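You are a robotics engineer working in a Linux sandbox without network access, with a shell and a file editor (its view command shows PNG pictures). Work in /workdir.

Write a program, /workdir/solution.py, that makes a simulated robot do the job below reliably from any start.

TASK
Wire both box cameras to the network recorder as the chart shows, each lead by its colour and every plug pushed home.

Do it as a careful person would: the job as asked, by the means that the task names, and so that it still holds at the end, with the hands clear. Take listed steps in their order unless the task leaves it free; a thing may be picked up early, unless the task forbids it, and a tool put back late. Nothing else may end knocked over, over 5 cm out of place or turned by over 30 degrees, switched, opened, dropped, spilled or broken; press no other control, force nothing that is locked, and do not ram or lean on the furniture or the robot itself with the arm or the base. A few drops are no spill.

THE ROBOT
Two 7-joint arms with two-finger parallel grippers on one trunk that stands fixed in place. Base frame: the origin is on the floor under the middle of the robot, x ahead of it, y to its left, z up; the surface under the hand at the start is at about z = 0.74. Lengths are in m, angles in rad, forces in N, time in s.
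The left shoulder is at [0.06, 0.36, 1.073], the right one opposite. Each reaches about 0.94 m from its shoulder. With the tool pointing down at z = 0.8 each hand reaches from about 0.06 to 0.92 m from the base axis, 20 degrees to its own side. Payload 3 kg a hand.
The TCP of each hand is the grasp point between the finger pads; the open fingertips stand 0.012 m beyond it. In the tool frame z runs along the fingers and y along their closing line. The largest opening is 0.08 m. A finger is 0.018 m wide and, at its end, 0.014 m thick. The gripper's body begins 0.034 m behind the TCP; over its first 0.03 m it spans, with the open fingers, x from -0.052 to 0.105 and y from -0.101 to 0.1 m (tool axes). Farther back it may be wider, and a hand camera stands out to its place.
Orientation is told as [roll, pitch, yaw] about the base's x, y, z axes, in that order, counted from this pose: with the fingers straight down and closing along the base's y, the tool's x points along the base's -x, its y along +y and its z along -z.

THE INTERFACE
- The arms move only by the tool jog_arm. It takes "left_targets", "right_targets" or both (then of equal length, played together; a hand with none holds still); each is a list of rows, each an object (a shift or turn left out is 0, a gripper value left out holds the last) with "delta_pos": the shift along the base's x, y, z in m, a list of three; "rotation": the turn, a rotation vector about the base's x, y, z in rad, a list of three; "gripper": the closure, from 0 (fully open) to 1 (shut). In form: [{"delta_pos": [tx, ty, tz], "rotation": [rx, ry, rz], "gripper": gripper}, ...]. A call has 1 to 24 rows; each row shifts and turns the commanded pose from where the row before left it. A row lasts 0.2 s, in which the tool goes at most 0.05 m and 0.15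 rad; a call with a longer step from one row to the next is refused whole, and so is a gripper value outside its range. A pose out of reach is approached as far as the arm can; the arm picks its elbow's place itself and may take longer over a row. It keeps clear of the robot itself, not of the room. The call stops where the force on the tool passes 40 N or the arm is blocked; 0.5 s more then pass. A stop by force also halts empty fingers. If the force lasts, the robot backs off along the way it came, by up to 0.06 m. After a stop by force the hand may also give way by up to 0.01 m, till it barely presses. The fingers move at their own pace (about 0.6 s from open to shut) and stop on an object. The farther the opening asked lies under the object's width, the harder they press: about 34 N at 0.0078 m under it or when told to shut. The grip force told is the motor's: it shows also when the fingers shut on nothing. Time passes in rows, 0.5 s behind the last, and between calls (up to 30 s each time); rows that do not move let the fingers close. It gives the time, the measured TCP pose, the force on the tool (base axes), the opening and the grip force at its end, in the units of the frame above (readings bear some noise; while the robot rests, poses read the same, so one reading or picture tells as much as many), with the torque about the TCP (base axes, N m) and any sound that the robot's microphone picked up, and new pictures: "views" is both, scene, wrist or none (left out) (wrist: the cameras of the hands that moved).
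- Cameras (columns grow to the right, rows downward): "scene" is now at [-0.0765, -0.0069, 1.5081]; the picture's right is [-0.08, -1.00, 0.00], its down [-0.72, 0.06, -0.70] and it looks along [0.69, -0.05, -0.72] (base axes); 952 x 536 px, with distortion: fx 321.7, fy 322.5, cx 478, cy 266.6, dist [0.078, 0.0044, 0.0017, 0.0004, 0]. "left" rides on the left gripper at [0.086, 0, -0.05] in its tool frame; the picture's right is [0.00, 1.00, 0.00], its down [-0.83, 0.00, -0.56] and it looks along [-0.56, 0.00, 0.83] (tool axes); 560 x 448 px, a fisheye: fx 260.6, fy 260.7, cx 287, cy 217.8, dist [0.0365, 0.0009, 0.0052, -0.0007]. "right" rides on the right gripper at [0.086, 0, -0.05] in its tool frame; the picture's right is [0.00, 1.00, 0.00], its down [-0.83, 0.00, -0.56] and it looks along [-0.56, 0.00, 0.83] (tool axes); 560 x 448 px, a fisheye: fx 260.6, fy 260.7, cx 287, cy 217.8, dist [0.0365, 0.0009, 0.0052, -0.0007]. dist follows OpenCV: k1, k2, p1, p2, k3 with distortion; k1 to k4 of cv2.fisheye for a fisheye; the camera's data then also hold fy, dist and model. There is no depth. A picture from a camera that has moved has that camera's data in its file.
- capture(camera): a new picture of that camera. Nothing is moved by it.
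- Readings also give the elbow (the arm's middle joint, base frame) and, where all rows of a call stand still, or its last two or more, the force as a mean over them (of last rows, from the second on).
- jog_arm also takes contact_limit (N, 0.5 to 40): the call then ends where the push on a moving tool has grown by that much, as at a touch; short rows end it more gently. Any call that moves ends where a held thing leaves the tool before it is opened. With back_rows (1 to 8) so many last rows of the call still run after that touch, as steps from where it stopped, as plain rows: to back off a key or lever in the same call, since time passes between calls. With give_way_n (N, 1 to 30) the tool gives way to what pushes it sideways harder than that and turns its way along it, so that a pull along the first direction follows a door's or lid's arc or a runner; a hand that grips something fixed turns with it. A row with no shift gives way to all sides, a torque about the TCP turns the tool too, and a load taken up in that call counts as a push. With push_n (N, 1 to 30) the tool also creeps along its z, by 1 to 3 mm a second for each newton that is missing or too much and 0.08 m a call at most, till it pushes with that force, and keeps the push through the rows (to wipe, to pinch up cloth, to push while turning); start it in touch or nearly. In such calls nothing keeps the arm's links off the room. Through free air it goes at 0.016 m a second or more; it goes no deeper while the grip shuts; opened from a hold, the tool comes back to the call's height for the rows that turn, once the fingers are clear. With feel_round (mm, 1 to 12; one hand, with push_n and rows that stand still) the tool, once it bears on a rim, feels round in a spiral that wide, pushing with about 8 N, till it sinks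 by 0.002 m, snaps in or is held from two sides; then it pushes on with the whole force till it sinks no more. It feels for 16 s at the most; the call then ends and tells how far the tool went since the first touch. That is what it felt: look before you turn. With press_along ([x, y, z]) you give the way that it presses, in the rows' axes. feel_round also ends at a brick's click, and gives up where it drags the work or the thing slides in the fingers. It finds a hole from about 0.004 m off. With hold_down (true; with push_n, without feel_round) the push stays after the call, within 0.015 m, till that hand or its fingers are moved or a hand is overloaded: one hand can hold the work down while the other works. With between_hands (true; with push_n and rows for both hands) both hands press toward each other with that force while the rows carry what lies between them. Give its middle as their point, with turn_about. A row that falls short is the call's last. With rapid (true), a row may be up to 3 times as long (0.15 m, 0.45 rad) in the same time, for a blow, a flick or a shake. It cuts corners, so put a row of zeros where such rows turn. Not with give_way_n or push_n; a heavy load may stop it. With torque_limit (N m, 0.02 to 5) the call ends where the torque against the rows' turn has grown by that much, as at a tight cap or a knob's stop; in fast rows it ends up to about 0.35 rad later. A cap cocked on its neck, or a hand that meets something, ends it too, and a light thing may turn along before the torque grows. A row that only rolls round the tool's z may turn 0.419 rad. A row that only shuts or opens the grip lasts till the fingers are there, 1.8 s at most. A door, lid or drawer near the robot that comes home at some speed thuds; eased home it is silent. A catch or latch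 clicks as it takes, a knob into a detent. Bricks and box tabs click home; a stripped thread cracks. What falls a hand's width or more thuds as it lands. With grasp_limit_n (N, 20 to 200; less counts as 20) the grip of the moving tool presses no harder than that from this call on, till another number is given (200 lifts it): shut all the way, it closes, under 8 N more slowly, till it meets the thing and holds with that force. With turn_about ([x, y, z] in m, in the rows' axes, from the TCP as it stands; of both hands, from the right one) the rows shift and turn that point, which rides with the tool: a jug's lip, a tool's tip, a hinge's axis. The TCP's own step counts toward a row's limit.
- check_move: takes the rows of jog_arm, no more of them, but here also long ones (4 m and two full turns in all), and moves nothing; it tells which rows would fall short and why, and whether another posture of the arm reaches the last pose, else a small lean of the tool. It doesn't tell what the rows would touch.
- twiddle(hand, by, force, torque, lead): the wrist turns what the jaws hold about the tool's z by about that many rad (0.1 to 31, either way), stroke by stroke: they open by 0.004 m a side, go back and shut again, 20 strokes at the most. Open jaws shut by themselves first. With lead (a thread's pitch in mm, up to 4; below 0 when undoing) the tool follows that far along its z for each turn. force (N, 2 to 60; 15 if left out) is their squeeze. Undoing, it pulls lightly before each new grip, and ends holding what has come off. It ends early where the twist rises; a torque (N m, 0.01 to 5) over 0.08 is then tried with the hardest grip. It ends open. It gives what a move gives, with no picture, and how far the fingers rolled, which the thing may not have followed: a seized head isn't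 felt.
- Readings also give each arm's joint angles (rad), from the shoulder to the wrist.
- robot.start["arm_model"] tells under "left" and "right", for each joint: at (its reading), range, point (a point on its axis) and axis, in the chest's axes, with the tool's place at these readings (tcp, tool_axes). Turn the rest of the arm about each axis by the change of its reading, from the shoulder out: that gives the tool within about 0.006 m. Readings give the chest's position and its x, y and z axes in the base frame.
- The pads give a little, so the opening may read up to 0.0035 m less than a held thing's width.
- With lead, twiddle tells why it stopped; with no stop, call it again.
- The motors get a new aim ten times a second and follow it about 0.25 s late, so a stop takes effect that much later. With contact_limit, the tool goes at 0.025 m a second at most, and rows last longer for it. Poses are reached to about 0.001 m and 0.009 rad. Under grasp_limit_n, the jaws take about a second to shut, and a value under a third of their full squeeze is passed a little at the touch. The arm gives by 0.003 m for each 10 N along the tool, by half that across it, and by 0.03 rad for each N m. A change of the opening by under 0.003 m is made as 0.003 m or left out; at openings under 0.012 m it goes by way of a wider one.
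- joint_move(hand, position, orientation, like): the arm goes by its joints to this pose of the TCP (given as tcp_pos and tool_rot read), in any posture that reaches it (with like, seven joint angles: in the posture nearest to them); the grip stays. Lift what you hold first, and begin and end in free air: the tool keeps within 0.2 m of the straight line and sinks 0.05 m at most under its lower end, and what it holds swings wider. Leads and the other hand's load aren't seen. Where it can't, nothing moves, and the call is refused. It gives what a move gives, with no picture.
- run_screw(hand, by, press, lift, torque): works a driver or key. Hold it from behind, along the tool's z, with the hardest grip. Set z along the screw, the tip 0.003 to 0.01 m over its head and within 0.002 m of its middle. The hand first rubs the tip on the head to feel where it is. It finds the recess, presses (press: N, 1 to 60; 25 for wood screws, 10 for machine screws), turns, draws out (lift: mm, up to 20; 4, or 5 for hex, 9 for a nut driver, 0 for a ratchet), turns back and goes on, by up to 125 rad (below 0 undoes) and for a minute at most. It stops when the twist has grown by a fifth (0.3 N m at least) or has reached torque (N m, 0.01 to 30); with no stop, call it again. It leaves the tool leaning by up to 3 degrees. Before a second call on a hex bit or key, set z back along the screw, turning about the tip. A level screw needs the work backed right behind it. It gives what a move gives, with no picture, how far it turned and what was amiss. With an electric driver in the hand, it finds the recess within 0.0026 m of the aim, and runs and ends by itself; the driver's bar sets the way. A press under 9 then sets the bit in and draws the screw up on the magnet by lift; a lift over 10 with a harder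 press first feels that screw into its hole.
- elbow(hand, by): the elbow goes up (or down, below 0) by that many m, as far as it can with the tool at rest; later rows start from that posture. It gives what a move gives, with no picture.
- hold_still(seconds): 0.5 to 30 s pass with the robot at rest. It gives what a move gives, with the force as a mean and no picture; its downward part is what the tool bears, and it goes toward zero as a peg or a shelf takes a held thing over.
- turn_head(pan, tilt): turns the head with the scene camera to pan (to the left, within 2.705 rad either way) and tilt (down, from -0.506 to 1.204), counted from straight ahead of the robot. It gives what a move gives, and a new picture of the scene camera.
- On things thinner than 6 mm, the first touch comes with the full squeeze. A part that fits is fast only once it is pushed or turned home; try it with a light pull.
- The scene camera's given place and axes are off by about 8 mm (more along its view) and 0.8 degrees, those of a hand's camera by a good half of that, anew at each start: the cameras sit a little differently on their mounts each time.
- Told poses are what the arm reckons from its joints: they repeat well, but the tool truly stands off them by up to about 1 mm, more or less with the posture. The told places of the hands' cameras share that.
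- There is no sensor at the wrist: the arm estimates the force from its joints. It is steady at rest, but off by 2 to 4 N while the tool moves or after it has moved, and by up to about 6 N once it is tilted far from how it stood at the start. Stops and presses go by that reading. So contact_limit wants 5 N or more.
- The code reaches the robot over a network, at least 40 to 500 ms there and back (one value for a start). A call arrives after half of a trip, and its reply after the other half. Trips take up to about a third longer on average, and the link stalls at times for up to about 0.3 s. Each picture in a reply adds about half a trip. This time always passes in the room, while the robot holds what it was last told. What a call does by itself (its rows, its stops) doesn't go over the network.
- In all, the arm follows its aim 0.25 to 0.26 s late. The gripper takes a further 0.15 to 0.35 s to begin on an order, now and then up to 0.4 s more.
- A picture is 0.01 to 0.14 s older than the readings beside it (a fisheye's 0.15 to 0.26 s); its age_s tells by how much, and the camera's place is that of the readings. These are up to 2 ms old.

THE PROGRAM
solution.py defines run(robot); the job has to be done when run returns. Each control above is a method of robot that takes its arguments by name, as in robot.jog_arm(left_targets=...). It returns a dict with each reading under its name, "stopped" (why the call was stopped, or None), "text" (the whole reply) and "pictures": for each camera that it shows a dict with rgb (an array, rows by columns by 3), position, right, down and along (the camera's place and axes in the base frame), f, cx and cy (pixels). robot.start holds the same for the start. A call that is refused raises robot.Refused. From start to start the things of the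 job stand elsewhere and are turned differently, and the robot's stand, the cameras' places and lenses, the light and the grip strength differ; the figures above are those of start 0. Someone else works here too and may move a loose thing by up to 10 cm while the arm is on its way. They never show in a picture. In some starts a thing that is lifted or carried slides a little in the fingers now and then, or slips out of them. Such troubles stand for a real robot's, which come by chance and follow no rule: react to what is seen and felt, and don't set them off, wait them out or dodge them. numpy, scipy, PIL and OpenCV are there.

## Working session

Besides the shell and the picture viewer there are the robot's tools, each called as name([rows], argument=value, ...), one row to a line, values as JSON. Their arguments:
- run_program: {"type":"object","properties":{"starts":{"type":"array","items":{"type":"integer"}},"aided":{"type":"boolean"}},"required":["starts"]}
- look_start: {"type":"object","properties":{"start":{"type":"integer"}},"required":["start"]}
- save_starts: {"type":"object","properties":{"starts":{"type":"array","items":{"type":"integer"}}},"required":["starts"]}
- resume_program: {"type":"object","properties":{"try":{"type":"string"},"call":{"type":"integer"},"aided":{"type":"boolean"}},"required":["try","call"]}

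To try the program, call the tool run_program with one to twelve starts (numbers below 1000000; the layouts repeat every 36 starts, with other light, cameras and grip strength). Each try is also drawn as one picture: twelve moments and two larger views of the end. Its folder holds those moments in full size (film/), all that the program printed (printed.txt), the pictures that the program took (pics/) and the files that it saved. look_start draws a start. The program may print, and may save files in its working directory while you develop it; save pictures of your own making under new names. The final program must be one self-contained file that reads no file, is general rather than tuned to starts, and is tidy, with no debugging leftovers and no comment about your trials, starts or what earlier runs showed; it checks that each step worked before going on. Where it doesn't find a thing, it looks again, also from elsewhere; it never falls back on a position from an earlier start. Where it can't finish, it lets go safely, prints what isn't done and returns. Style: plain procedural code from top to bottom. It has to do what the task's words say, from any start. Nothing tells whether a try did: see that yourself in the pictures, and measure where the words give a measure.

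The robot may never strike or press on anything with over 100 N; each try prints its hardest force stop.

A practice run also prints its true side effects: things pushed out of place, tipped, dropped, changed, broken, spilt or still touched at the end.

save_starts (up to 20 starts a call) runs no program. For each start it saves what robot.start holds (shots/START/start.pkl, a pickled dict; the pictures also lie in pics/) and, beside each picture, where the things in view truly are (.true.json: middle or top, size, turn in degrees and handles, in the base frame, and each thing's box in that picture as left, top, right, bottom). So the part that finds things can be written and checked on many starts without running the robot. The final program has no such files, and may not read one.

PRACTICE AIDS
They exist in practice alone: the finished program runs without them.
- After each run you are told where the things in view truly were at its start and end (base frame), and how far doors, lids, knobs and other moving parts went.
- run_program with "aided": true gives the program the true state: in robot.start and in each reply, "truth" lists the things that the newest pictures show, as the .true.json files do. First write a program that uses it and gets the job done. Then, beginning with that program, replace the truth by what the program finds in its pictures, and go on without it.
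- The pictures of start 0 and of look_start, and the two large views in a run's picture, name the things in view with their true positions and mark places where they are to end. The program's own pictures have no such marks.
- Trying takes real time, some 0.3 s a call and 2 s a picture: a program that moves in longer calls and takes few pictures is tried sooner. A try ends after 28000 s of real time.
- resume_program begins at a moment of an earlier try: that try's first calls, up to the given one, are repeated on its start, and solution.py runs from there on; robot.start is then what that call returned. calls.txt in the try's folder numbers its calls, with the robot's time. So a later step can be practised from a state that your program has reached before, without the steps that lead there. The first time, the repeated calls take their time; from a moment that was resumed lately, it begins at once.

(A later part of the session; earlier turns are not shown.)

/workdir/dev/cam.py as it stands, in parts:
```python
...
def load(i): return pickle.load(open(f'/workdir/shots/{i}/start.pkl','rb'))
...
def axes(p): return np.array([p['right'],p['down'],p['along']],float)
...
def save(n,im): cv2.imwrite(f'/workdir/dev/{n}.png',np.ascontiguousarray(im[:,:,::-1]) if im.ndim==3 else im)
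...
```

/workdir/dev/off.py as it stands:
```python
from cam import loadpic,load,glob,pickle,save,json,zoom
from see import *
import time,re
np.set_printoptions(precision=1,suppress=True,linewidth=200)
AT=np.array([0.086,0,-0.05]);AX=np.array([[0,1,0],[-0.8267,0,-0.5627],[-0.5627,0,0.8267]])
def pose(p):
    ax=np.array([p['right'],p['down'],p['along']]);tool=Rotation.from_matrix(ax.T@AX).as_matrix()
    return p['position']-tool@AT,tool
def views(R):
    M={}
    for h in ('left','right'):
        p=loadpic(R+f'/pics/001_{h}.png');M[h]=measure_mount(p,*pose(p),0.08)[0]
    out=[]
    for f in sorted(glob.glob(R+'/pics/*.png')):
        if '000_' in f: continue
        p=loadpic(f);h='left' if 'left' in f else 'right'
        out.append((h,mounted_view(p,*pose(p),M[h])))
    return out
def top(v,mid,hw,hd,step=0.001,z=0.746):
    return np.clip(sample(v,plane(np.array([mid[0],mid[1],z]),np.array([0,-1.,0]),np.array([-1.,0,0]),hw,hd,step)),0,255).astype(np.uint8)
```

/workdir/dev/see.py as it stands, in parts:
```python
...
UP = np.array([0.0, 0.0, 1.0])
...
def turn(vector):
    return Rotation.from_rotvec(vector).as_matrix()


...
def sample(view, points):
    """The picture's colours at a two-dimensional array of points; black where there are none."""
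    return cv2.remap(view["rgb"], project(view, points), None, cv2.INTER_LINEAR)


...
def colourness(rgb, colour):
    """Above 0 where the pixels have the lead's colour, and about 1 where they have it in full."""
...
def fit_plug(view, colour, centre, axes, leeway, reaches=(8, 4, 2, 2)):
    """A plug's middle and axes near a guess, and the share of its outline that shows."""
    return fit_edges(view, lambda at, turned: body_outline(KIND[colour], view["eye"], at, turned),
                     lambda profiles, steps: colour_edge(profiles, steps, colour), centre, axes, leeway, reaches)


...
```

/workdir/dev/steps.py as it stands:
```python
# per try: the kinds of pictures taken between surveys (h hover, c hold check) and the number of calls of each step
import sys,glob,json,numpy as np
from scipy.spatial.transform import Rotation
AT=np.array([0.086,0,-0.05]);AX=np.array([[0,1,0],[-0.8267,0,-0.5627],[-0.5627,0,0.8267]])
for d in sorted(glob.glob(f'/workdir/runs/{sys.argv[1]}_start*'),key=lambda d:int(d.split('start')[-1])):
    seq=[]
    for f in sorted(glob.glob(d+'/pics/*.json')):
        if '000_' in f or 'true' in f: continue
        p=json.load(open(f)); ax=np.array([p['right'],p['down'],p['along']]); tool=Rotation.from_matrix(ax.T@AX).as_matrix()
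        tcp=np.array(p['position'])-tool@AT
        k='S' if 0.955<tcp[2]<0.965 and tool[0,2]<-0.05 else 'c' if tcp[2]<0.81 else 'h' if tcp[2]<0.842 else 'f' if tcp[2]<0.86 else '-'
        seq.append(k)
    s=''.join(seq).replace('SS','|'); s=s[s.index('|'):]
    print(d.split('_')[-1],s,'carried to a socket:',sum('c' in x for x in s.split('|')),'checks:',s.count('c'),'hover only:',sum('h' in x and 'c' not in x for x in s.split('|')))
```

run_program(starts=[432000,433047,434094,435142,436188,437235,438281,439329,440376,441424,442472,443519], aided=false)

```text
start 432000: the program ran to its end; ended at 403 s after 195 calls; force stops 0; side effects: none; picture: runs/030_start432000/film.png
truly, at the start (base frame, m): blue network lead middle [0.552, 0.155, 0.742]; blue network plug middle [0.627, 0.33, 0.746], turned -71.0 degrees; blue network plug middle [0.718, 0.06, 0.746], turned -71.0 degrees; red power lead middle [0.624, 0.21, 0.743]; red power plug middle [0.702, 0.291, 0.746], turned -88.0 degrees; red power plug middle [0.709, 0.136, 0.746], turned -87.0 degrees; yellow network lead middle [0.588, -0.212, 0.742]; yellow network plug middle [0.751, -0.31, 0.746], turned -72.0 degrees; yellow network plug middle [0.667, -0.037, 0.746], turned -74.0 degrees; green power lead middle [0.525, -0.047, 0.744]; green power plug middle [0.585, -0.14, 0.747], turned -103.0 degrees; green power plug middle [0.623, 0.007, 0.746], turned -104.0 degrees; sensor block middle [0.588, -0.469, 0.75], turned -98.0 degrees; sensor cradle middle [0.678, -0.469, 0.749], turned -80.0 degrees; camera board middle [0.778, -0.474, 0.756], turned -90.0 degrees
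truly, at the end (base frame, m): blue network lead middle [0.652, 0.161, 0.754]; blue network plug middle [0.766, 0.332, 0.78], turned -90.0 degrees; blue network plug middle [0.767, -0.014, 0.78], turned -90.0 degrees; red power lead middle [0.685, 0.213, 0.769]; red power plug middle [0.765, 0.29, 0.78], turned -90.0 degrees; red power plug middle [0.765, 0.136, 0.78], turned -90.0 degrees; yellow network lead middle [0.665, -0.112, 0.755]; yellow network plug middle [0.767, -0.309, 0.78], turned -90.0 degrees; yellow network plug middle [0.766, 0.086, 0.78], turned -90.0 degrees; green power lead middle [0.685, -0.19, 0.767]; green power plug middle [0.765, -0.268, 0.779], turned -90.0 degrees; green power plug middle [0.765, -0.114, 0.78], turned -90.0 degrees; sensor block middle [0.588, -0.469, 0.75], turned -98.0 degrees; sensor cradle middle [0.678, -0.469, 0.749], turned -80.0 degrees; camera board middle [0.778, -0.474, 0.756], turned -90.0 degrees; dome base middle [0.64, -0.598, 0.756], turned -65.0 degrees
Both cameras are wired.

start 433047: the program ran to its end; ended at 332 s after 185 calls; force stops 0; side effects: none; picture: runs/030_start433047/film.png
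truly, at the start (base frame, m): blue network lead middle [0.529, 0.28, 0.743]; blue network plug middle [0.61, 0.455, 0.746], turned -72.0 degrees; blue network plug middle [0.691, 0.181, 0.746], turned -74.0 degrees; red power lead middle [0.598, 0.199, 0.743]; red power plug middle [0.667, 0.287, 0.746], turned -82.0 degrees; red power plug middle [0.689, 0.134, 0.746], turned -82.0 degrees; yellow network lead middle [0.544, -0.046, 0.742]; yellow network plug middle [0.624, -0.219, 0.746], turned -107.0 degrees; yellow network plug middle [0.707, 0.054, 0.746], turned -107.0 degrees; green power lead middle [0.63, -0.068, 0.743]; green power plug middle [0.686, -0.165, 0.746], turned -106.0 degrees; green power plug middle [0.729, -0.016, 0.746], turned -106.0 degrees; sensor block middle [0.588, -0.369, 0.75], turned -98.0 degrees; sensor cradle middle [0.678, -0.369, 0.749], turned -80.0 degrees; camera board middle [0.778, -0.374, 0.756], turned -90.0 degrees
truly, at the end (base frame, m): blue network lead middle [0.652, 0.261, 0.754]; blue network plug middle [0.766, 0.432, 0.78], turned -90.0 degrees; blue network plug middle [0.766, 0.086, 0.78], turned -90.0 degrees; red power lead middle [0.685, 0.313, 0.768]; red power plug middle [0.765, 0.39, 0.78], turned -90.0 degrees; red power plug middle [0.765, 0.236, 0.78], turned -90.0 degrees; yellow network lead middle [0.665, -0.013, 0.754]; yellow network plug middle [0.766, -0.21, 0.78], turned -90.0 degrees; yellow network plug middle [0.767, 0.186, 0.78], turned -90.0 degrees; green power lead middle [0.684, -0.091, 0.772]; green power plug middle [0.765, -0.168, 0.78], turned -90.0 degrees; green power plug middle [0.764, -0.014, 0.781], turned -90.0 degrees; sensor block middle [0.588, -0.369, 0.75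], turned -98.0 degrees; sensor cradle middle [0.678, -0.369, 0.749], turned -80.0 degrees; dome base middle [0.64, -0.498, 0.756], turned -65.0 degrees; camera board middle [0.778, -0.374, 0.756], turned -90.0 degrees
Both cameras are wired.

start 434094: the program ran to its end; ended at 329 s after 184 calls; force stops 0; side effects: none; picture: runs/030_start434094/film.png
truly, at the start (base frame, m): blue network lead middle [0.547, 0.17, 0.742]; blue network plug middle [0.665, 0.32, 0.746], turned -86.0 degrees; blue network plug middle [0.682, 0.035, 0.746], turned -86.0 degrees; red power lead middle [0.556, 0.163, 0.743]; red power plug middle [0.653, 0.219, 0.746], turned -104.0 degrees; red power plug middle [0.616, 0.068, 0.746], turned -104.0 degrees; yellow network lead middle [0.488, -0.127, 0.742]; yellow network plug middle [0.546, -0.308, 0.746], turned -114.0 degrees; yellow network plug middle [0.663, -0.048, 0.746], turned -114.0 degrees; green power lead middle [0.59, -0.192, 0.743]; green power plug middle [0.647, -0.289, 0.746], turned -106.0 degrees; green power plug middle [0.689, -0.139, 0.746], turned -106.0 degrees; sensor block middle [0.588, -0.519, 0.75], turned -98.0 degrees; sensor cradle middle [0.678, -0.519, 0.749], turned -80.0 degrees; camera board middle [0.778, -0.524, 0.756], turned -90.0 degrees
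truly, at the end (base frame, m): blue network lead middle [0.651, 0.111, 0.754]; blue network plug middle [0.766, 0.282, 0.78], turned -90.0 degrees; blue network plug middle [0.767, -0.063, 0.78], turned -90.0 degrees; red power lead middle [0.685, 0.164, 0.767]; red power plug middle [0.765, 0.24, 0.78], turned -90.0 degrees; red power plug middle [0.765, 0.086, 0.78], turned -90.0 degrees; yellow network lead middle [0.665, -0.162, 0.755]; yellow network plug middle [0.767, -0.36, 0.78], turned -90.0 degrees; yellow network plug middle [0.766, 0.036, 0.78], turned -90.0 degrees; green power lead middle [0.685, -0.24, 0.771]; green power plug middle [0.765, -0.318, 0.78], turned -90.0 degrees; green power plug middle [0.765, -0.164, 0.781], turned -90.0 degrees; sensor block middle [0.588, -0.519, 0.75], turned -98.0 degrees; sensor cradle middle [0.678, -0.519, 0.749], turned -80.0 degrees; camera board middle [0.778, -0.524, 0.756], turned -90.0 degrees
Both cameras are wired.

start 435142: the program ran to its end; ended at 415 s after 182 calls; force stops 0; side effects: none; picture: runs/030_start435142/film.png
truly, at the start (base frame, m): blue network lead middle [0.554, 0.127, 0.742]; blue network plug middle [0.688, 0.263, 0.746], turned -93.0 degrees; blue network plug middle [0.674, -0.022, 0.746], turned -93.0 degrees; red power lead middle [0.552, 0.114, 0.743]; red power plug middle [0.615, 0.207, 0.746], turned -78.0 degrees; red power plug middle [0.648, 0.055, 0.746], turned -78.0 degrees; yellow network lead middle [0.575, -0.228, 0.742]; yellow network plug middle [0.672, -0.393, 0.746], turned -101.0 degrees; yellow network plug middle [0.727, -0.113, 0.746], turned -101.0 degrees; green power lead middle [0.566, -0.099, 0.744]; green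 power plug middle [0.612, -0.193, 0.747], turned -108.0 degrees; green power plug middle [0.672, -0.067, 0.746], turned -115.0 degrees
truly, at the end (base frame, m): blue network lead middle [0.651, 0.111, 0.753]; blue network plug middle [0.766, 0.282, 0.78], turned -90.0 degrees; blue network plug middle [0.766, -0.064, 0.78], turned -90.0 degrees; red power lead middle [0.685, 0.163, 0.769]; red power plug middle [0.765, 0.24, 0.78], turned -90.0 degrees; red power plug middle [0.765, 0.086, 0.78], turned -90.0 degrees; yellow network lead middle [0.665, -0.162, 0.755]; yellow network plug middle [0.767, -0.36, 0.78], turned -90.0 degrees; yellow network plug middle [0.767, 0.036, 0.78], turned -90.0 degrees; green power lead middle [0.685, -0.24, 0.768]; green power plug middle [0.765, -0.318, 0.78], turned -90.0 degrees; green power plug middle [0.765, -0.164, 0.78], turned -90.0 degrees; sensor block middle [0.588, -0.519, 0.75], turned -98.0 degrees; sensor cradle middle [0.678, -0.519, 0.749], turned -80.0 degrees; camera board middle [0.778, -0.524, 0.756], turned -90.0 degrees
Both cameras are wired.

start 436188: the program ran to its end; ended at 349 s after 187 calls; force stops 0; side effects: none; picture: runs/030_start436188/film.png
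truly, at the start (base frame, m): blue network lead middle [0.511, 0.268, 0.742]; blue network plug middle [0.585, 0.43, 0.746], turned -70.0 degrees; blue network plug middle [0.682, 0.162, 0.746], turned -70.0 degrees; red power lead middle [0.585, 0.317, 0.743]; red power plug middle [0.686, 0.365, 0.746], turned -108.0 degrees; red power plug middle [0.637, 0.218, 0.746], turned -108.0 degrees; yellow network lead middle [0.521, -0.016, 0.743]; yellow network plug middle [0.605, -0.188, 0.746], turned -109.0 degrees; yellow network plug middle [0.7, 0.081, 0.746], turned -110.0 degrees; green power lead middle [0.536, 0.008, 0.743]; green power plug middle [0.644, -0.022, 0.746], turned -61.0 degrees; green power plug middle [0.57, 0.114, 0.746], turned -61.0 degrees; sensor cradle middle [0.678, -0.369, 0.749], turned -80.0 degrees; sensor block middle [0.588, -0.369, 0.75], turned -98.0 degrees; camera board middle [0.778, -0.374, 0.756], turned -90.0 degrees; dome base middle [0.64, -0.498, 0.756], turned -65.0 degrees
truly, at the end (base frame, m): blue network lead middle [0.654, 0.27, 0.754]; blue network plug middle [0.766, 0.433, 0.78], turned -90.0 degrees; blue network plug middle [0.766, 0.086, 0.78], turned -90.0 degrees; red power lead middle [0.685, 0.313, 0.769]; red power plug middle [0.765, 0.39, 0.78], turned -90.0 degrees; red power plug middle [0.765, 0.236, 0.78], turned -90.0 degrees; yellow network lead middle [0.658, -0.016, 0.756]; yellow network plug middle [0.767, -0.21, 0.78], turned -90.0 degrees; yellow network plug middle [0.766, 0.186, 0.78], turned -90.0 degrees; green power lead middle [0.685, -0.09, 0.768]; green power plug middle [0.765, -0.168, 0.78], turned -90.0 degrees; green power plug middle [0.765, -0.014, 0.78], turned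 -90.0 degrees; sensor block middle [0.588, -0.369, 0.75], turned -98.0 degrees; sensor cradle middle [0.678, -0.369, 0.749], turned -80.0 degrees; dome base middle [0.64, -0.498, 0.756], turned -65.0 degrees; camera board middle [0.778, -0.374, 0.756], turned -90.0 degrees
Both cameras are wired.

start 437235: the program ran to its end; ended at 399 s after 182 calls; force stops 0; side effects: none; picture: runs/030_start437235/film.png
truly, at the start (base frame, m): blue network lead middle [0.515, 0.156, 0.742]; blue network plug middle [0.6, 0.327, 0.746], turned -75.0 degrees; blue network plug middle [0.675, 0.052, 0.746], turned -75.0 degrees; red power lead middle [0.606, 0.221, 0.743]; red power plug middle [0.704, 0.276, 0.746], turned -104.0 degrees; red power plug middle [0.665, 0.125, 0.746], turned -104.0 degrees; yellow network lead middle [0.527, -0.173, 0.742]; yellow network plug middle [0.658, -0.312, 0.746], turned -89.0 degrees; yellow network plug middle [0.651, -0.027, 0.746], turned -89.0 degrees; green power lead middle [0.604, -0.211, 0.743]; green power plug middle [0.713, -0.238, 0.746], turned -60.0 degrees; green power plug middle [0.635, -0.104, 0.746], turned -60.0 degrees; sensor block middle [0.588, -0.469, 0.75], turned -98.0 degrees; sensor cradle middle [0.678, -0.469, 0.749], turned -80.0 degrees; camera board middle [0.778, -0.474, 0.756], turned -90.0 degrees
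truly, at the end (base frame, m): blue network lead middle [0.652, 0.161, 0.754]; blue network plug middle [0.767, 0.332, 0.78], turned -90.0 degrees; blue network plug middle [0.767, -0.014, 0.78], turned -90.0 degrees; red power lead middle [0.684, 0.213, 0.771]; red power plug middle [0.765, 0.29, 0.78], turned -90.0 degrees; red power plug middle [0.764, 0.136, 0.781], turned -90.0 degrees; yellow network lead middle [0.665, -0.112, 0.755]; yellow network plug middle [0.766, -0.31, 0.78], turned -90.0 degrees; yellow network plug middle [0.767, 0.086, 0.78], turned -90.0 degrees; green power lead middle [0.685, -0.191, 0.769]; green power plug middle [0.765, -0.268, 0.78], turned -90.0 degrees; green power plug middle [0.765, -0.114, 0.78], turned -90.0 degrees; sensor block middle [0.588, -0.469, 0.75], turned -98.0 degrees; sensor cradle middle [0.678, -0.469, 0.749], turned -80.0 degrees; camera board middle [0.778, -0.474, 0.756], turned -90.0 degrees; dome base middle [0.64, -0.598, 0.756], turned -65.0 degrees
Both cameras are wired.

start 438281: the program ran to its end; ended at 380 s after 216 calls; force stops 0; side effects: none; picture: runs/030_start438281/film.png
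truly, at the start (base frame, m): blue network lead middle [0.574, 0.226, 0.742]; blue network plug middle [0.7, 0.37, 0.746], turned -89.0 degrees; blue network plug middle [0.703, 0.085, 0.746], turned -89.0 degrees; red power lead middle [0.648, 0.086, 0.744]; red power plug middle [0.731, 0.162, 0.746], turned -91.0 degrees; red power plug middle [0.728, 0.007, 0.746], turned -91.0 degrees; yellow network lead middle [0.613, -0.192, 0.742]; yellow network plug middle [0.749, -0.326, 0.746], turned -86.0 degrees; yellow network plug middle [0.731, -0.042, 0.746], turned -86.0 degrees; green power lead middle [0.613, -0.154, 0.743]; green power plug middle [0.681, -0.243, 0.746], turned -99.0 degrees; green power plug middle [0.705, -0.09, 0.746], turned -99.0 degrees; sensor block middle [0.588, -0.469, 0.75], turned -98.0 degrees; sensor cradle middle [0.678, -0.469, 0.749], turned -80.0 degrees
truly, at the end (base frame, m): blue network lead middle [0.652, 0.161, 0.753]; blue network plug middle [0.766, 0.332, 0.78], turned -90.0 degrees; blue network plug middle [0.766, -0.014, 0.78], turned -90.0 degrees; red power lead middle [0.685, 0.213, 0.768]; red power plug middle [0.765, 0.29, 0.78], turned -90.0 degrees; red power plug middle [0.765, 0.136, 0.78], turned -90.0 degrees; yellow network lead middle [0.665, -0.112, 0.755]; yellow network plug middle [0.767, -0.31, 0.78], turned -90.0 degrees; yellow network plug middle [0.767, 0.086, 0.78], turned -90.0 degrees; green power lead middle [0.685, -0.191, 0.77]; green power plug middle [0.765, -0.268, 0.78], turned -90.0 degrees; green power plug middle [0.764, -0.114, 0.781], turned -90.0 degrees; sensor block middle [0.588, -0.469, 0.75], turned -98.0 degrees; sensor cradle middle [0.678, -0.469, 0.749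], turned -80.0 degrees; camera board middle [0.778, -0.474, 0.756], turned -90.0 degrees; dome base middle [0.64, -0.598, 0.756], turned -65.0 degrees
Both cameras are wired.

start 439329: the program ran to its end; ended at 386 s after 196 calls; force stops 0; side effects: none; picture: runs/030_start439329/film.png
truly, at the start (base frame, m): blue network lead middle [0.524, 0.159, 0.743]; blue network plug middle [0.658, 0.295, 0.746], turned -92.0 degrees; blue network plug middle [0.643, 0.013, 0.747], turned -93.0 degrees; red power lead middle [0.615, 0.023, 0.743]; red power plug middle [0.662, 0.124, 0.746], turned -69.0 degrees; red power plug middle [0.718, -0.02, 0.746], turned -69.0 degrees; yellow network lead middle [0.574, -0.248, 0.742]; yellow network plug middle [0.7, -0.392, 0.746], turned -91.0 degrees; yellow network plug middle [0.703, -0.107, 0.746], turned -91.0 degrees; green power lead middle [0.637, -0.215, 0.743]; green power plug middle [0.66, -0.324, 0.746], turned -124.0 degrees; green power plug middle [0.747, -0.195, 0.746], turned -124.0 degrees; sensor block middle [0.588, -0.519, 0.75], turned -98.0 degrees; sensor cradle middle [0.678, -0.519, 0.749], turned -80.0 degrees
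truly, at the end (base frame, m): blue network lead middle [0.651, 0.111, 0.754]; blue network plug middle [0.766, 0.282, 0.78], turned -90.0 degrees; blue network plug middle [0.767, -0.063, 0.78], turned -90.0 degrees; red power lead middle [0.685, 0.163, 0.769]; red power plug middle [0.765, 0.24, 0.78], turned -90.0 degrees; red power plug middle [0.765, 0.086, 0.78], turned -90.0 degrees; yellow network lead middle [0.665, -0.163, 0.754]; yellow network plug middle [0.767, -0.359, 0.78], turned -90.0 degrees; yellow network plug middle [0.766, 0.036, 0.78], turned -90.0 degrees; green power lead middle [0.685, -0.241, 0.769]; green power plug middle [0.765, -0.318, 0.78], turned -90.0 degrees; green power plug middle [0.765, -0.164, 0.78], turned -90.0 degrees; sensor block middle [0.588, -0.519, 0.75], turned -98.0 degrees; sensor cradle middle [0.678, -0.519, 0.749], turned -80.0 degrees; camera board middle [0.778, -0.524, 0.756], turned -90.0 degrees
Both cameras are wired.

start 440376: the program ran to its end; ended at 394 s after 182 calls; force stops 0; side effects: none; picture: runs/030_start440376/film.png
truly, at the start (base frame, m): blue network lead middle [0.519, 0.244, 0.742]; blue network plug middle [0.688, 0.333, 0.746], turned -110.0 degrees; blue network plug middle [0.588, 0.067, 0.746], turned -111.0 degrees; red power lead middle [0.602, 0.164, 0.743]; red power plug middle [0.672, 0.252, 0.746], turned -83.0 degrees; red power plug middle [0.692, 0.098, 0.746], turned -83.0 degrees; yellow network lead middle [0.483, -0.141, 0.743]; yellow network plug middle [0.58, -0.302, 0.746], turned -105.0 degrees; yellow network plug middle [0.655, -0.027, 0.746], turned -105.0 degrees; green power lead middle [0.531, -0.102, 0.743]; green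 power plug middle [0.641, -0.121, 0.746], turned -56.0 degrees; green power plug middle [0.554, 0.008, 0.746], turned -56.0 degrees; sensor block middle [0.588, -0.469, 0.75], turned -98.0 degrees; sensor cradle middle [0.678, -0.469, 0.749], turned -80.0 degrees; camera board middle [0.778, -0.474, 0.756], turned -90.0 degrees
truly, at the end (base frame, m): blue network lead middle [0.651, 0.161, 0.754]; blue network plug middle [0.766, 0.332, 0.78], turned -90.0 degrees; blue network plug middle [0.767, -0.013, 0.78], turned -90.0 degrees; red power lead middle [0.685, 0.213, 0.769]; red power plug middle [0.765, 0.29, 0.78], turned -90.0 degrees; red power plug middle [0.765, 0.136, 0.78], turned -90.0 degrees; yellow network lead middle [0.658, -0.117, 0.756]; yellow network plug middle [0.767, -0.31, 0.78], turned -90.0 degrees; yellow network plug middle [0.767, 0.086, 0.78], turned -90.0 degrees; green power lead middle [0.685, -0.192, 0.769]; green power plug middle [0.765, -0.268, 0.78], turned -90.0 degrees; green power plug middle [0.765, -0.114, 0.78], turned -89.0 degrees; sensor block middle [0.588, -0.469, 0.75], turned -98.0 degrees; sensor cradle middle [0.678, -0.469, 0.749], turned -80.0 degrees; camera board middle [0.778, -0.474, 0.756], turned -90.0 degrees; dome base middle [0.64, -0.598, 0.756], turned -65.0 degrees
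Both cameras are wired.

start 441424: the program ran to its end; ended at 324 s after 172 calls; force stops 0; side effects: none; picture: runs/030_start441424/film.png
truly, at the start (base frame, m): blue network lead middle [0.523, 0.137, 0.742]; blue network plug middle [0.565, 0.324, 0.746], turned -61.0 degrees; blue network plug middle [0.701, 0.074, 0.746], turned -61.0 degrees; red power lead middle [0.621, 0.109, 0.744]; red power plug middle [0.709, 0.18, 0.746], turned -96.0 degrees; red power plug middle [0.689, 0.01, 0.747], turned -107.0 degrees; yellow network lead middle [0.529, -0.233, 0.742]; yellow network plug middle [0.697, -0.324, 0.746], turned -70.0 degrees; yellow network plug middle [0.6, -0.056, 0.746], turned -70.0 degrees; green power lead middle [0.636, -0.12, 0.743]; green power plug middle [0.693, -0.216, 0.746], turned -106.0 degrees; green power plug middle [0.735, -0.067, 0.746], turned -106.0 degrees; sensor block middle [0.588, -0.469, 0.75], turned -98.0 degrees; sensor cradle middle [0.678, -0.469, 0.749], turned -80.0 degrees; camera board middle [0.778, -0.474, 0.756], turned -90.0 degrees
truly, at the end (base frame, m): blue network lead middle [0.651, 0.161, 0.754]; blue network plug middle [0.766, 0.332, 0.78], turned -90.0 degrees; blue network plug middle [0.767, -0.013, 0.78], turned -90.0 degrees; red power lead middle [0.685, 0.213, 0.77]; red power plug middle [0.765, 0.29, 0.78], turned -90.0 degrees; red power plug middle [0.764, 0.136, 0.781], turned -90.0 degrees; yellow network lead middle [0.665, -0.112, 0.755]; yellow network plug middle [0.767, -0.31, 0.78], turned -90.0 degrees; yellow network plug middle [0.766, 0.086, 0.78], turned -90.0 degrees; green power lead middle [0.685, -0.191, 0.768]; green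 power plug middle [0.765, -0.268, 0.779], turned -90.0 degrees; green power plug middle [0.765, -0.114, 0.78], turned -90.0 degrees; sensor block middle [0.588, -0.469, 0.75], turned -98.0 degrees; sensor cradle middle [0.678, -0.469, 0.749], turned -80.0 degrees; camera board middle [0.778, -0.474, 0.756], turned -90.0 degrees; dome base middle [0.64, -0.598, 0.756], turned -65.0 degrees
Both cameras are wired.

start 442472: the program ran to its end; ended at 313 s after 173 calls; force stops 0; side effects: none; picture: runs/030_start442472/film.png
truly, at the start (base frame, m): blue network lead middle [0.535, 0.251, 0.742]; blue network plug middle [0.697, 0.351, 0.746], turned -107.0 degrees; blue network plug middle [0.615, 0.078, 0.746], turned -107.0 degrees; red power lead middle [0.605, 0.246, 0.743]; red power plug middle [0.705, 0.295, 0.746], turned -108.0 degrees; red power plug middle [0.658, 0.148, 0.746], turned -108.0 degrees; yellow network lead middle [0.549, -0.217, 0.742]; yellow network plug middle [0.678, -0.357, 0.746], turned -89.0 degrees; yellow network plug middle [0.675, -0.073, 0.746], turned -89.0 degrees; green power lead middle [0.627, -0.191, 0.743]; green power plug middle [0.685, -0.287, 0.746], turned -105.0 degrees; green power plug middle [0.725, -0.137, 0.746], turned -105.0 degrees; sensor block middle [0.588, -0.469, 0.75], turned -98.0 degrees; sensor cradle middle [0.678, -0.469, 0.749], turned -80.0 degrees
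truly, at the end (base frame, m): blue network lead middle [0.652, 0.161, 0.753]; blue network plug middle [0.766, 0.332, 0.78], turned -90.0 degrees; blue network plug middle [0.766, -0.014, 0.78], turned -90.0 degrees; red power lead middle [0.685, 0.213, 0.769]; red power plug middle [0.765, 0.29, 0.78], turned -90.0 degrees; red power plug middle [0.765, 0.136, 0.78], turned -90.0 degrees; yellow network lead middle [0.665, -0.113, 0.755]; yellow network plug middle [0.766, -0.31, 0.78], turned -90.0 degrees; yellow network plug middle [0.766, 0.086, 0.78], turned -90.0 degrees; green power lead middle [0.685, -0.191, 0.769]; green power plug middle [0.765, -0.268, 0.78], turned -90.0 degrees; green power plug middle [0.765, -0.114, 0.78], turned -89.0 degrees; sensor block middle [0.588, -0.469, 0.75], turned -98.0 degrees; sensor cradle middle [0.678, -0.469, 0.749], turned -80.0 degrees; camera board middle [0.778, -0.474, 0.756], turned -90.0 degrees; dome base middle [0.64, -0.598, 0.756], turned -65.0 degrees
Both cameras are wired.

start 443519: the program ran to its end; ended at 420 s after 203 calls; force stops 0; side effects: none; picture: runs/030_start443519/film.png
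truly, at the start (base frame, m): blue network lead middle [0.535, 0.204, 0.742]; blue network plug middle [0.642, 0.362, 0.746], turned -82.0 degrees; blue network plug middle [0.68, 0.079, 0.746], turned -82.0 degrees; red power lead middle [0.673, 0.134, 0.743]; red power plug middle [0.77, 0.19, 0.746], turned -103.0 degrees; red power plug middle [0.734, 0.039, 0.746], turned -103.0 degrees; yellow network lead middle [0.547, -0.218, 0.742]; yellow network plug middle [0.718, -0.302, 0.746], turned -68.0 degrees; yellow network plug middle [0.61, -0.038, 0.746], turned -68.0 degrees; green power lead middle [0.674, -0.108, 0.743]; green power plug middle [0.768, -0.167, 0.746], turned -78.0 degrees; green power plug middle [0.737, -0.015, 0.746], turned -78.0 degrees; sensor block middle [0.588, -0.469, 0.75], turned -98.0 degrees
truly, at the end (base frame, m): blue network lead middle [0.651, 0.161, 0.754]; blue network plug middle [0.766, 0.332, 0.78], turned -90.0 degrees; blue network plug middle [0.767, -0.014, 0.78], turned -90.0 degrees; red power lead middle [0.685, 0.213, 0.768]; red power plug middle [0.765, 0.29, 0.78], turned -90.0 degrees; red power plug middle [0.765, 0.136, 0.78], turned -90.0 degrees; yellow network lead middle [0.665, -0.113, 0.754]; yellow network plug middle [0.767, -0.31, 0.78], turned -90.0 degrees; yellow network plug middle [0.766, 0.086, 0.78], turned -90.0 degrees; green power lead middle [0.685, -0.191, 0.768]; green power plug middle [0.765, -0.268, 0.78], turned -90.0 degrees; green power plug middle [0.765, -0.114, 0.78], turned -90.0 degrees; sensor block middle [0.588, -0.469, 0.75], turned -98.0 degrees; sensor cradle middle [0.678, -0.469, 0.749], turned -80.0 degrees; camera board middle [0.778, -0.474, 0.756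], turned -90.0 degrees; dome base middle [0.64, -0.598, 0.756], turned -65.0 degrees
Both cameras are wired.
```

```bash
cd /workdir/dev; python3 steps.py 030; cmp ../solution.py final_028.py && echo "solution is final_028"
```

```text
start432000 |hc|hc|hc|hc|hc||hc|h|hc|hc|fff carried to a socket: 8 checks: 8 hover only: 1
start433047 |hc|hc|hc|h|hc|hc|hc|hc|hc|fff carried to a socket: 8 checks: 8 hover only: 1
start434094 |hc|hc|hc|hc|hc|hc|h|hc|hc|fff carried to a socket: 8 checks: 8 hover only: 1
start435142 |hc|hc|h|hc|hc|hc|hc|hc|hc|fff carried to a socket: 8 checks: 8 hover only: 1
start436188 |hc|hc|hc|h|hc|hc|hc|hc|hc|fff carried to a socket: 8 checks: 8 hover only: 1
start437235 |hc|hc|hc|hc|hc|hc|h|hc|hc|fff carried to a socket: 8 checks: 8 hover only: 1
start438281 |hc|hc|hc|||hc|hc||hc|h|hc|hc|fff carried to a socket: 8 checks: 8 hover only: 1
start439329 |hc|h||hc|h|hc|hc|hc|hc|hc|hc|fff carried to a socket: 8 checks: 8 hover only: 2
start440376 |hc|hc|hc|hc|hc|hc|hc||hc|fff carried to a socket: 8 checks: 8 hover only: 0
start441424 |hc|hc|hc|hc|hc|hc|hcc|hc|fff carried to a socket: 8 checks: 9 hover only: 0
start442472 |hc|hc|hc|hc|hc|hc|hc|hcc|fff carried to a socket: 8 checks: 9 hover only: 0
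start443519 |hc||hc||hc|h|hc|hc|hc|hc|hc|fff carried to a socket: 8 checks: 8 hover only: 1
solution is final_028
```

```bash
cd /workdir/dev; python3 - <<'EOF'
import glob,json,numpy as np,cv2
from PIL import Image
from scipy.spatial.transform import Rotation
AT=np.array([0.086,0,-0.05]);AX=np.array([[0,1,0],[-0.8267,0,-0.5627],[-0.5627,0,0.8267]])
def pics(d):
    out=[]
    for f in sorted(glob.glob(d+'/pics/*.json')):
        if '000_' in f or 'true' in f: continue
        p=json.load(open(f)); ax=np.array([p['right'],p['down'],p['along']]); tool=Rotation.from_matrix(ax.T@AX).as_matrix()
        tcp=np.array(p['position'])-tool@AT
        out.append(('S' if 0.955<tcp[2]<0.965 and tool[0,2]<-0.05 else 'c' if tcp[2]<0.81 else 'h' if tcp[2]<0.842 else 'f' if tcp[2]<0.86 else '-',tcp,f))
    return out
tiles=[]
for d in sorted(glob.glob('/workdir/runs/02[89]_*')+glob.glob('/workdir/runs/030_*')):
    P=pics(d); C=[p for p in P if p[0]=='c']
    rep=[c for c in C if sum(abs(c[1][1]-o[1][1])<0.008 for o in C)>1]
    for c in rep:
        im=np.array(Image.open(c[2].replace('.json','.png')).convert('RGB'))[130:330,190:390]; im=np.ascontiguousarray(cv2.resize(im,(280,280)))
        cv2.putText(im,d.split('start')[-1]+' '+c[2].split('/')[-1][:3],(4,20),0,0.6,(255,255,255),2); tiles.append(im)
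    # hover-only steps: how far the plug went (next hover within the same lane)
    for i,p in enumerate(P):
        if p[0]=='h' and P[i+1][0]=='S':
            later=[q for q in P[i+1:] if q[0]=='h']
            print(d.split('start')[-1],np.round(p[1][:2],3),'later hovers near:',[np.round(q[1][:2],3).tolist() for q in later if np.linalg.norm(q[1][:2]-p[1][:2])<0.04])
while len(tiles)%5: tiles.append(tiles[0]*0)
Image.fromarray(np.vstack([np.hstack(tiles[i:i+5]) for i in range(0,len(tiles),5)])).save('t.png')
EOF
```

```text
147601 [0.687 0.025] later hovers near: []
148216 [ 0.644 -0.022] later hovers near: []
149444 [ 0.689 -0.038] later hovers near: []
150059 [0.627 0.304] later hovers near: [[0.591, 0.308]]
150059 [ 0.668 -0.038] later hovers near: []
151286 [ 0.716 -0.019] later hovers near: []
152514 [0.692 0.218] later hovers near: []
152514 [ 0.706 -0.132] later hovers near: []
153128 [ 0.722 -0.036] later hovers near: []
153743 [ 0.684 -0.295] later hovers near: []
153743 [ 0.69 -0.01] later hovers near: []
262802 [ 0.659 -0.298] later hovers near: []
262802 [0.715 0.056] later hovers near: []
262802 [0.588 0.101] later hovers near: []
263489 [0.647 0.038] later hovers near: []
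264177 [ 0.713 -0.027] later hovers near: []
265558 [ 0.697 -0.024] later hovers near: []
266246 [ 0.726 -0.035] later hovers near: []
268987 [ 0.688 -0.036] later hovers near: []
270358 [ 0.626 -0.161] later hovers near: [[0.594, -0.154]]
270358 [ 0.594 -0.154] later hovers near: []
270358 [ 0.627 -0.052] later hovers near: []
270358 [0.722 0.219] later hovers near: []
432000 [ 0.665 -0.038] later hovers near: []
433047 [0.699 0.195] later hovers near: [[0.688, 0.16]]
434094 [ 0.663 -0.051] later hovers near: []
435142 [0.684 0.263] later hovers near: []
436188 [0.729 0.067] later hovers near: []
437235 [ 0.65  -0.029] later hovers near: []
438281 [ 0.729 -0.042] later hovers near: []
439329 [ 0.748 -0.197] later hovers near: []
439329 [0.641 0.012] later hovers near: []
443519 [0.683 0.131] later hovers near: []
```

View /workdir/dev/t.png

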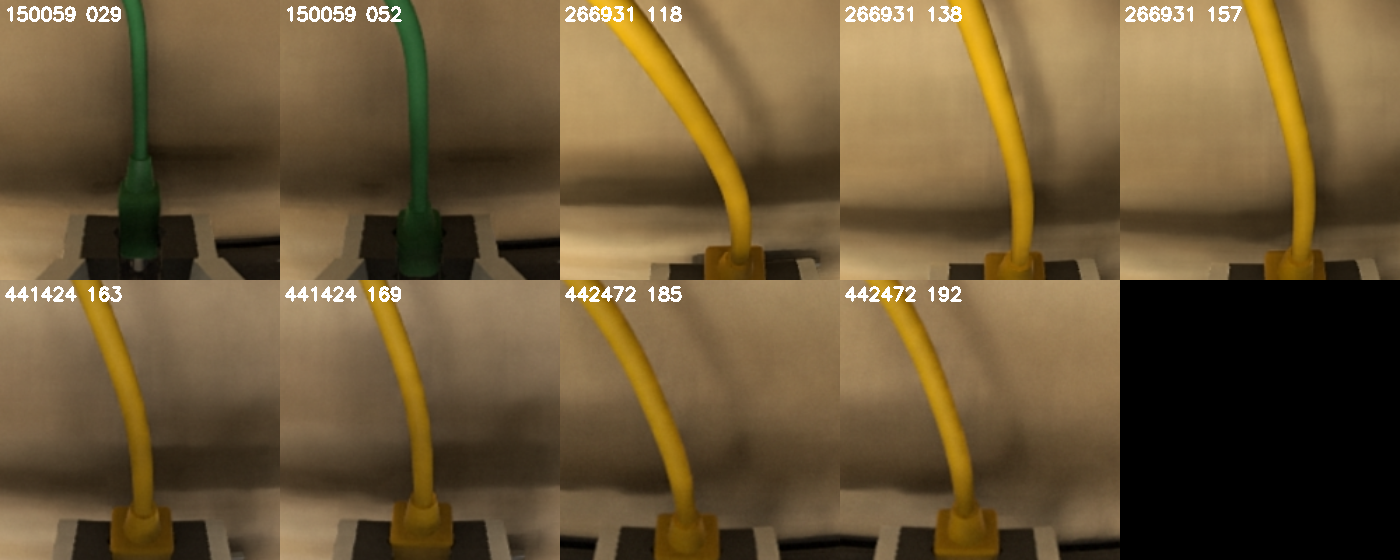

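```bash
cd /workdir/dev; python3 - <<'EOF'
from off import *
from PIL import Image
R='/workdir/runs/029_start266931'
fs=[f for f in sorted(glob.glob(R+'/pics/*.png')) if '000_' not in f]
vs=views(R)
np.set_printoptions(precision=4)
T=[];C=[]
for f,(h,v) in zip(fs,vs):
    n=int(f.split('/')[-1][:3])
    if 105<=n<=185: print(n,h,v['tcp'],np.round(v['tool'][:,2],2))
    if n in (118,138,157): C.append(cv2.resize(np.clip(v['rgb'][230:448,180:398],0,255).astype(np.uint8),(436,436)))
    if 105<=n<=185 and h=='right' and v['tcp'][2]>0.95: T.append(cv2.resize(top(v,[0.68,-0.25],0.24,0.16,0.001),(327,218)))
T=(T+[T[0]*0]*8)[:8]
Image.fromarray(np.vstack([np.hstack(C),np.hstack(T[:4]),np.hstack(T[4:])])).save('t.png')
EOF
sed -n 112,165p ../runs/029_start266931/calls.txt | awk '{printf "%s:%s ", $1,$2}'
```

```text
107 left [0.6875 0.0909 0.9599] [-0.11  0.   -0.99]
107 right [ 0.6889 -0.2692  0.9606] [-0.11  0.   -0.99]
108 right [ 0.7341 -0.418   0.8358] [ 0.19  0.08 -0.98]
118 right [ 0.7196 -0.4105  0.776 ] [ 0.32  0.01 -0.95]
126 left [0.6875 0.0913 0.9598] [-0.11  0.   -0.99]
126 right [ 0.6886 -0.2691  0.9596] [-0.11  0.   -0.99]
128 right [ 0.6663 -0.4129  0.8346] [ 0.19  0.06 -0.98]
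138 right [ 0.7208 -0.4098  0.7744] [ 0.21  0.01 -0.98]
146 left [0.6876 0.0914 0.9599] [-0.11  0.   -0.99]
146 right [ 0.6891 -0.2686  0.96  ] [-0.11  0.   -0.99]
147 right [ 0.6666 -0.4084  0.8351] [ 0.19  0.07 -0.98]
157 right [ 0.7208 -0.4103  0.7733] [ 0.21  0.01 -0.98]
167 left [0.6875 0.0913 0.9597] [-0.11  0.   -0.99]
167 right [ 0.6898 -0.2685  0.9605] [-0.12  0.   -0.99]
178 left [0.6867 0.0913 0.9594] [-0.11  0.01 -0.99]
178 right [ 0.6899 -0.2685  0.9604] [-0.12  0.   -0.99]
179 left [0.6839 0.262  0.8348] [ 0.2  -0.   -0.98]
112:218.7 113:220.3 114:221.6 115:223.1 116:224.7 117:227.2 118:230.7 119:231.9 120:233.1 121:234.7 122:236.2 123:237.4 124:238.6 125:240.0 126:243.4 127:245.3 128:246.9 129:247.9 130:252.8 131:253.9 132:255.0 133:257.1 134:258.5 135:261.1 136:265.0 137:266.4 138:267.9 139:269.3 140:270.7 141:272.3 142:275.7 143:277.2 144:278.8 145:281.4 146:284.9 147:286.1 148:287.2 149:288.8 150:290.3 151:291.7 152:293.0 153:294.5 154:297.6 155:299.5 156:301.1 157:302.1 158:307.3 159:308.2 160:309.2 161:311.3 162:312.9 163:315.5 164:319.2 165:322.0 
```

View /workdir/dev/t.png

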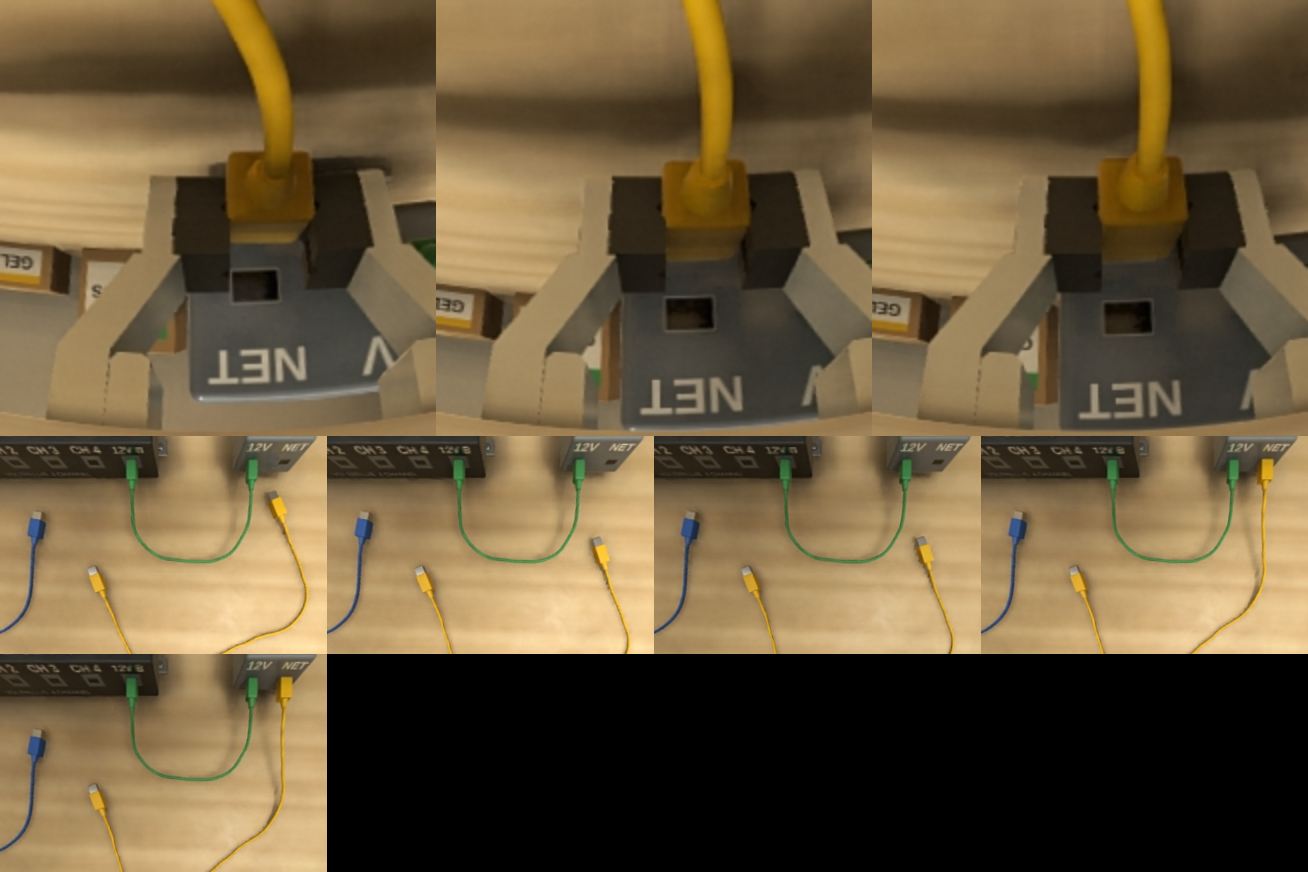

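```bash
cd /workdir/dev; cat > hc.py <<'EOF'
from off import *
import sys
np.set_printoptions(precision=3)
R='/workdir/runs/029_start266931'
fs=[f for f in sorted(glob.glob(R+'/pics/*.png')) if '000_' not in f]
for f,(h,v) in zip(fs,views(R)):
    n=int(f.split('/')[-1][:3])
    if n in (118,138,157):
        centre=np.array([0.766-0.041,-0.4096,0.767]); axes=np.eye(3)
        for drop,pitch in ((0,0),(-0.004,0),(0,0.25),(0,-0.25)):
            c,a,s=fit_plug(v,'yellow',centre+drop*UP,axes@turn([0,pitch,0]),[0.002,0.0004,0.004,0.01,0.12,0.015])
            hold=((c-v['tcp'])@v['tool'],v['tool'].T@a); ahead,_,up=hold[0]@hold[1]
            print(n,drop,pitch,'share',round(s,2),'ahead',round(ahead*1000,1),'up',round(up*1000,1),'tilt',round(np.arcsin(hold[1][2,0]),3),'shift',np.round((c-centre)*1000,1))
        for p in ([-0.013,0,0.004],[0,0,0.0064],[-0.013,0.005,-0.004],[-0.013,0.0,-0.013]):
            rgb=sample(v,(centre+p)[None,None]); print('   ',rgb[0,0].round(),colourness(rgb,'yellow')[0,0].round(2))
EOF
python3 hc.py; grep -h "^    hold" ../runs/02[57]_*/log.txt | python3 -c "
import sys,re,numpy as np
S=[max(map(float,re.findall(r'\[([^\]]*)\]',l)[2].split())) for l in sys.stdin]
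print(len(S),np.percentile(S,[0,1,5,25,50]))"
```

```text
118 0 0 share 0.75 ahead 5.1 up -10.0 tilt 0.304 shift [-0.2 -0.7 -0.9]
118 -0.004 0 share 0.88 ahead 7.0 up -10.8 tilt 0.503 shift [-0.5 -0.7 -2.9]
118 0 0.25 share 0.78 ahead 8.6 up -11.2 tilt 0.637 shift [-0.7 -0.7 -4.3]
118 0 -0.25 share 0.75 ahead 5.2 up -10.1 tilt 0.299 shift [ 0.1 -0.7 -0.9]
    [84. 55.  5.] 1.71
    [117.  90.  36.] 0.19
    [78. 50.  5.] 1.52
    [161. 117.  14.] 2.21
138 0 0 share 0.71 ahead 4.7 up -8.0 tilt 0.225 shift [ 0.4 -0.2 -0.7]
138 -0.004 0 share 0.89 ahead 7.2 up -9.3 tilt 0.502 shift [ 0.1 -0.1 -3.6]
138 0 0.25 share 0.83 ahead 7.7 up -9.6 tilt 0.495 shift [ 0.6 -0.1 -4. ]
138 0 -0.25 share 0.71 ahead 4.9 up -8.1 tilt 0.217 shift [ 0.7 -0.2 -0.7]
    [101.  68.   7.] 1.88
    [81. 59. 24.] -0.02
    [80. 50.  1.] 2.31
    [141. 102.  21.] 1.27
157 0 0 share 0.78 ahead 4.5 up -8.4 tilt 0.192 shift [ 0.4 -0.5 -2. ]
157 -0.004 0 share 0.76 ahead 4.6 up -8.5 tilt 0.191 shift [ 0.5 -0.5 -2.1]
157 0 0.25 share 0.78 ahead 4.3 up -8.3 tilt 0.201 shift [ 0.2 -0.5 -2. ]
157 0 -0.25 share 0.76 ahead 4.7 up -8.6 tilt 0.188 shift [ 0.7 -0.5 -2.2]
    [94. 64.  9.] 1.47
    [75. 55. 20.] 0.19
    [80. 50.  5.] 1.38
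    [157. 113.  16.] 1.89
145 [0.65   0.6588 0.682  0.75   0.81  ]
```

```bash
cd /workdir/dev; cat holdtest3.py; for d in ../runs/0*; do [ -f $d/views.pkl ] && echo -n "$(basename $d | cut -c1-3) "; done | tr ' ' '\n' | uniq -c | tr '\n' ';'; python3 - <<'EOF'
import glob,numpy as np,cv2
from PIL import Image
T=[]
for d,ns in (('025_start55272',None),('030_start441424',(163,169)),('030_start442472',(185,192))):
    if ns is None:
        import pickle
        log,_=pickle.load(open('/workdir/runs/'+d+'/views.pkl','rb'))
        ns=[c for h,c,w,_,v in log if w=='check_hold' and 104<c<140]
    for n in ns:
        f=glob.glob(f'/workdir/runs/{d}/pics/{n:03d}_*.png')[0]
        im=cv2.resize(np.array(Image.open(f).convert('RGB'))[260:410,210:360],(255,255)); cv2.putText(im,d.split('start')[1]+' '+str(n),(4,18),0,0.55,(255,255,255),2); T.append(im)
Image.fromarray(np.hstack(T)).save('t.png')
EOF
```

```text
from holdtest import *
D=[d for d in data()]
rng=np.random.default_rng(1)
res=[]
for k,(run,e,f,t) in enumerate(D):
    v=V(e,f);c0=v['tcp']+v['tool']@v['hold'][0];a0=v['tool']@v['hold'][1]
    for slip in (0,1,1):
        c,a=c0,a0
        if slip:
            p=rng.uniform(-0.3,0.3);s=np.array([rng.uniform(-0.004,0.004),0,rng.uniform(0,0.004)])*rng.integers(0,2,3)
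            c=c+s;a=a@turn([0,p*rng.integers(0,2),0])
        lee=[0.002,0.0004,0.004,0.01,0.12,0.015]
        fits=[fit_plug(v,v['colour'],c,a,[0.001,0.0004,0.001,0.01,0.02,0.015],(4,3,2))]+[fit_plug(v,v['colour'],c+d*UP,a@turn([0,p,0]),lee) for d,p in ((0,0),(-0.004,0),(0,0.25),(0,-0.25))]
        res.append((slip,[errs(v,t,*x[:2])[4] for x in fits],[x[2] for x in fits]))
        if not slip and (np.abs(np.array(res[-1][1])+0.5)>1.5).any(): print(run,e[1],v['colour'],np.round(res[-1][1],1).tolist(),np.round(res[-1][2],2).tolist())
S=np.array([r[0] for r in res]);E=np.array([r[1] for r in res]);H=np.array([r[2] for r in res])
for b in ([-1,.08,0,0,0],[-1,.12,0,0,0],[-1,1,0,0,0],[.08,.08,0,0,0],[.12,.12,0,0,0],[.15,.12,0,0,0]):
    e=E[np.arange(len(E)),np.argmax(H+b,1)];bad=np.abs(e+0.5)>1.5;print(b,bad[S==0].sum(),bad[S==1].sum())
e=np.median(E[:,1:],1);bad=np.abs(e+0.5)>1.5;print('median',bad[S==0].sum(),bad[S==1].sum())
      6 010;      3 011;      6 012;     12 014;      3 015;     12 016;     12 020;      6 021;      2 024;     12 025;      6 027;Traceback (most recent call last):
  File "<stdin>", line 10, in <module>
IndexError: list index out of range
```

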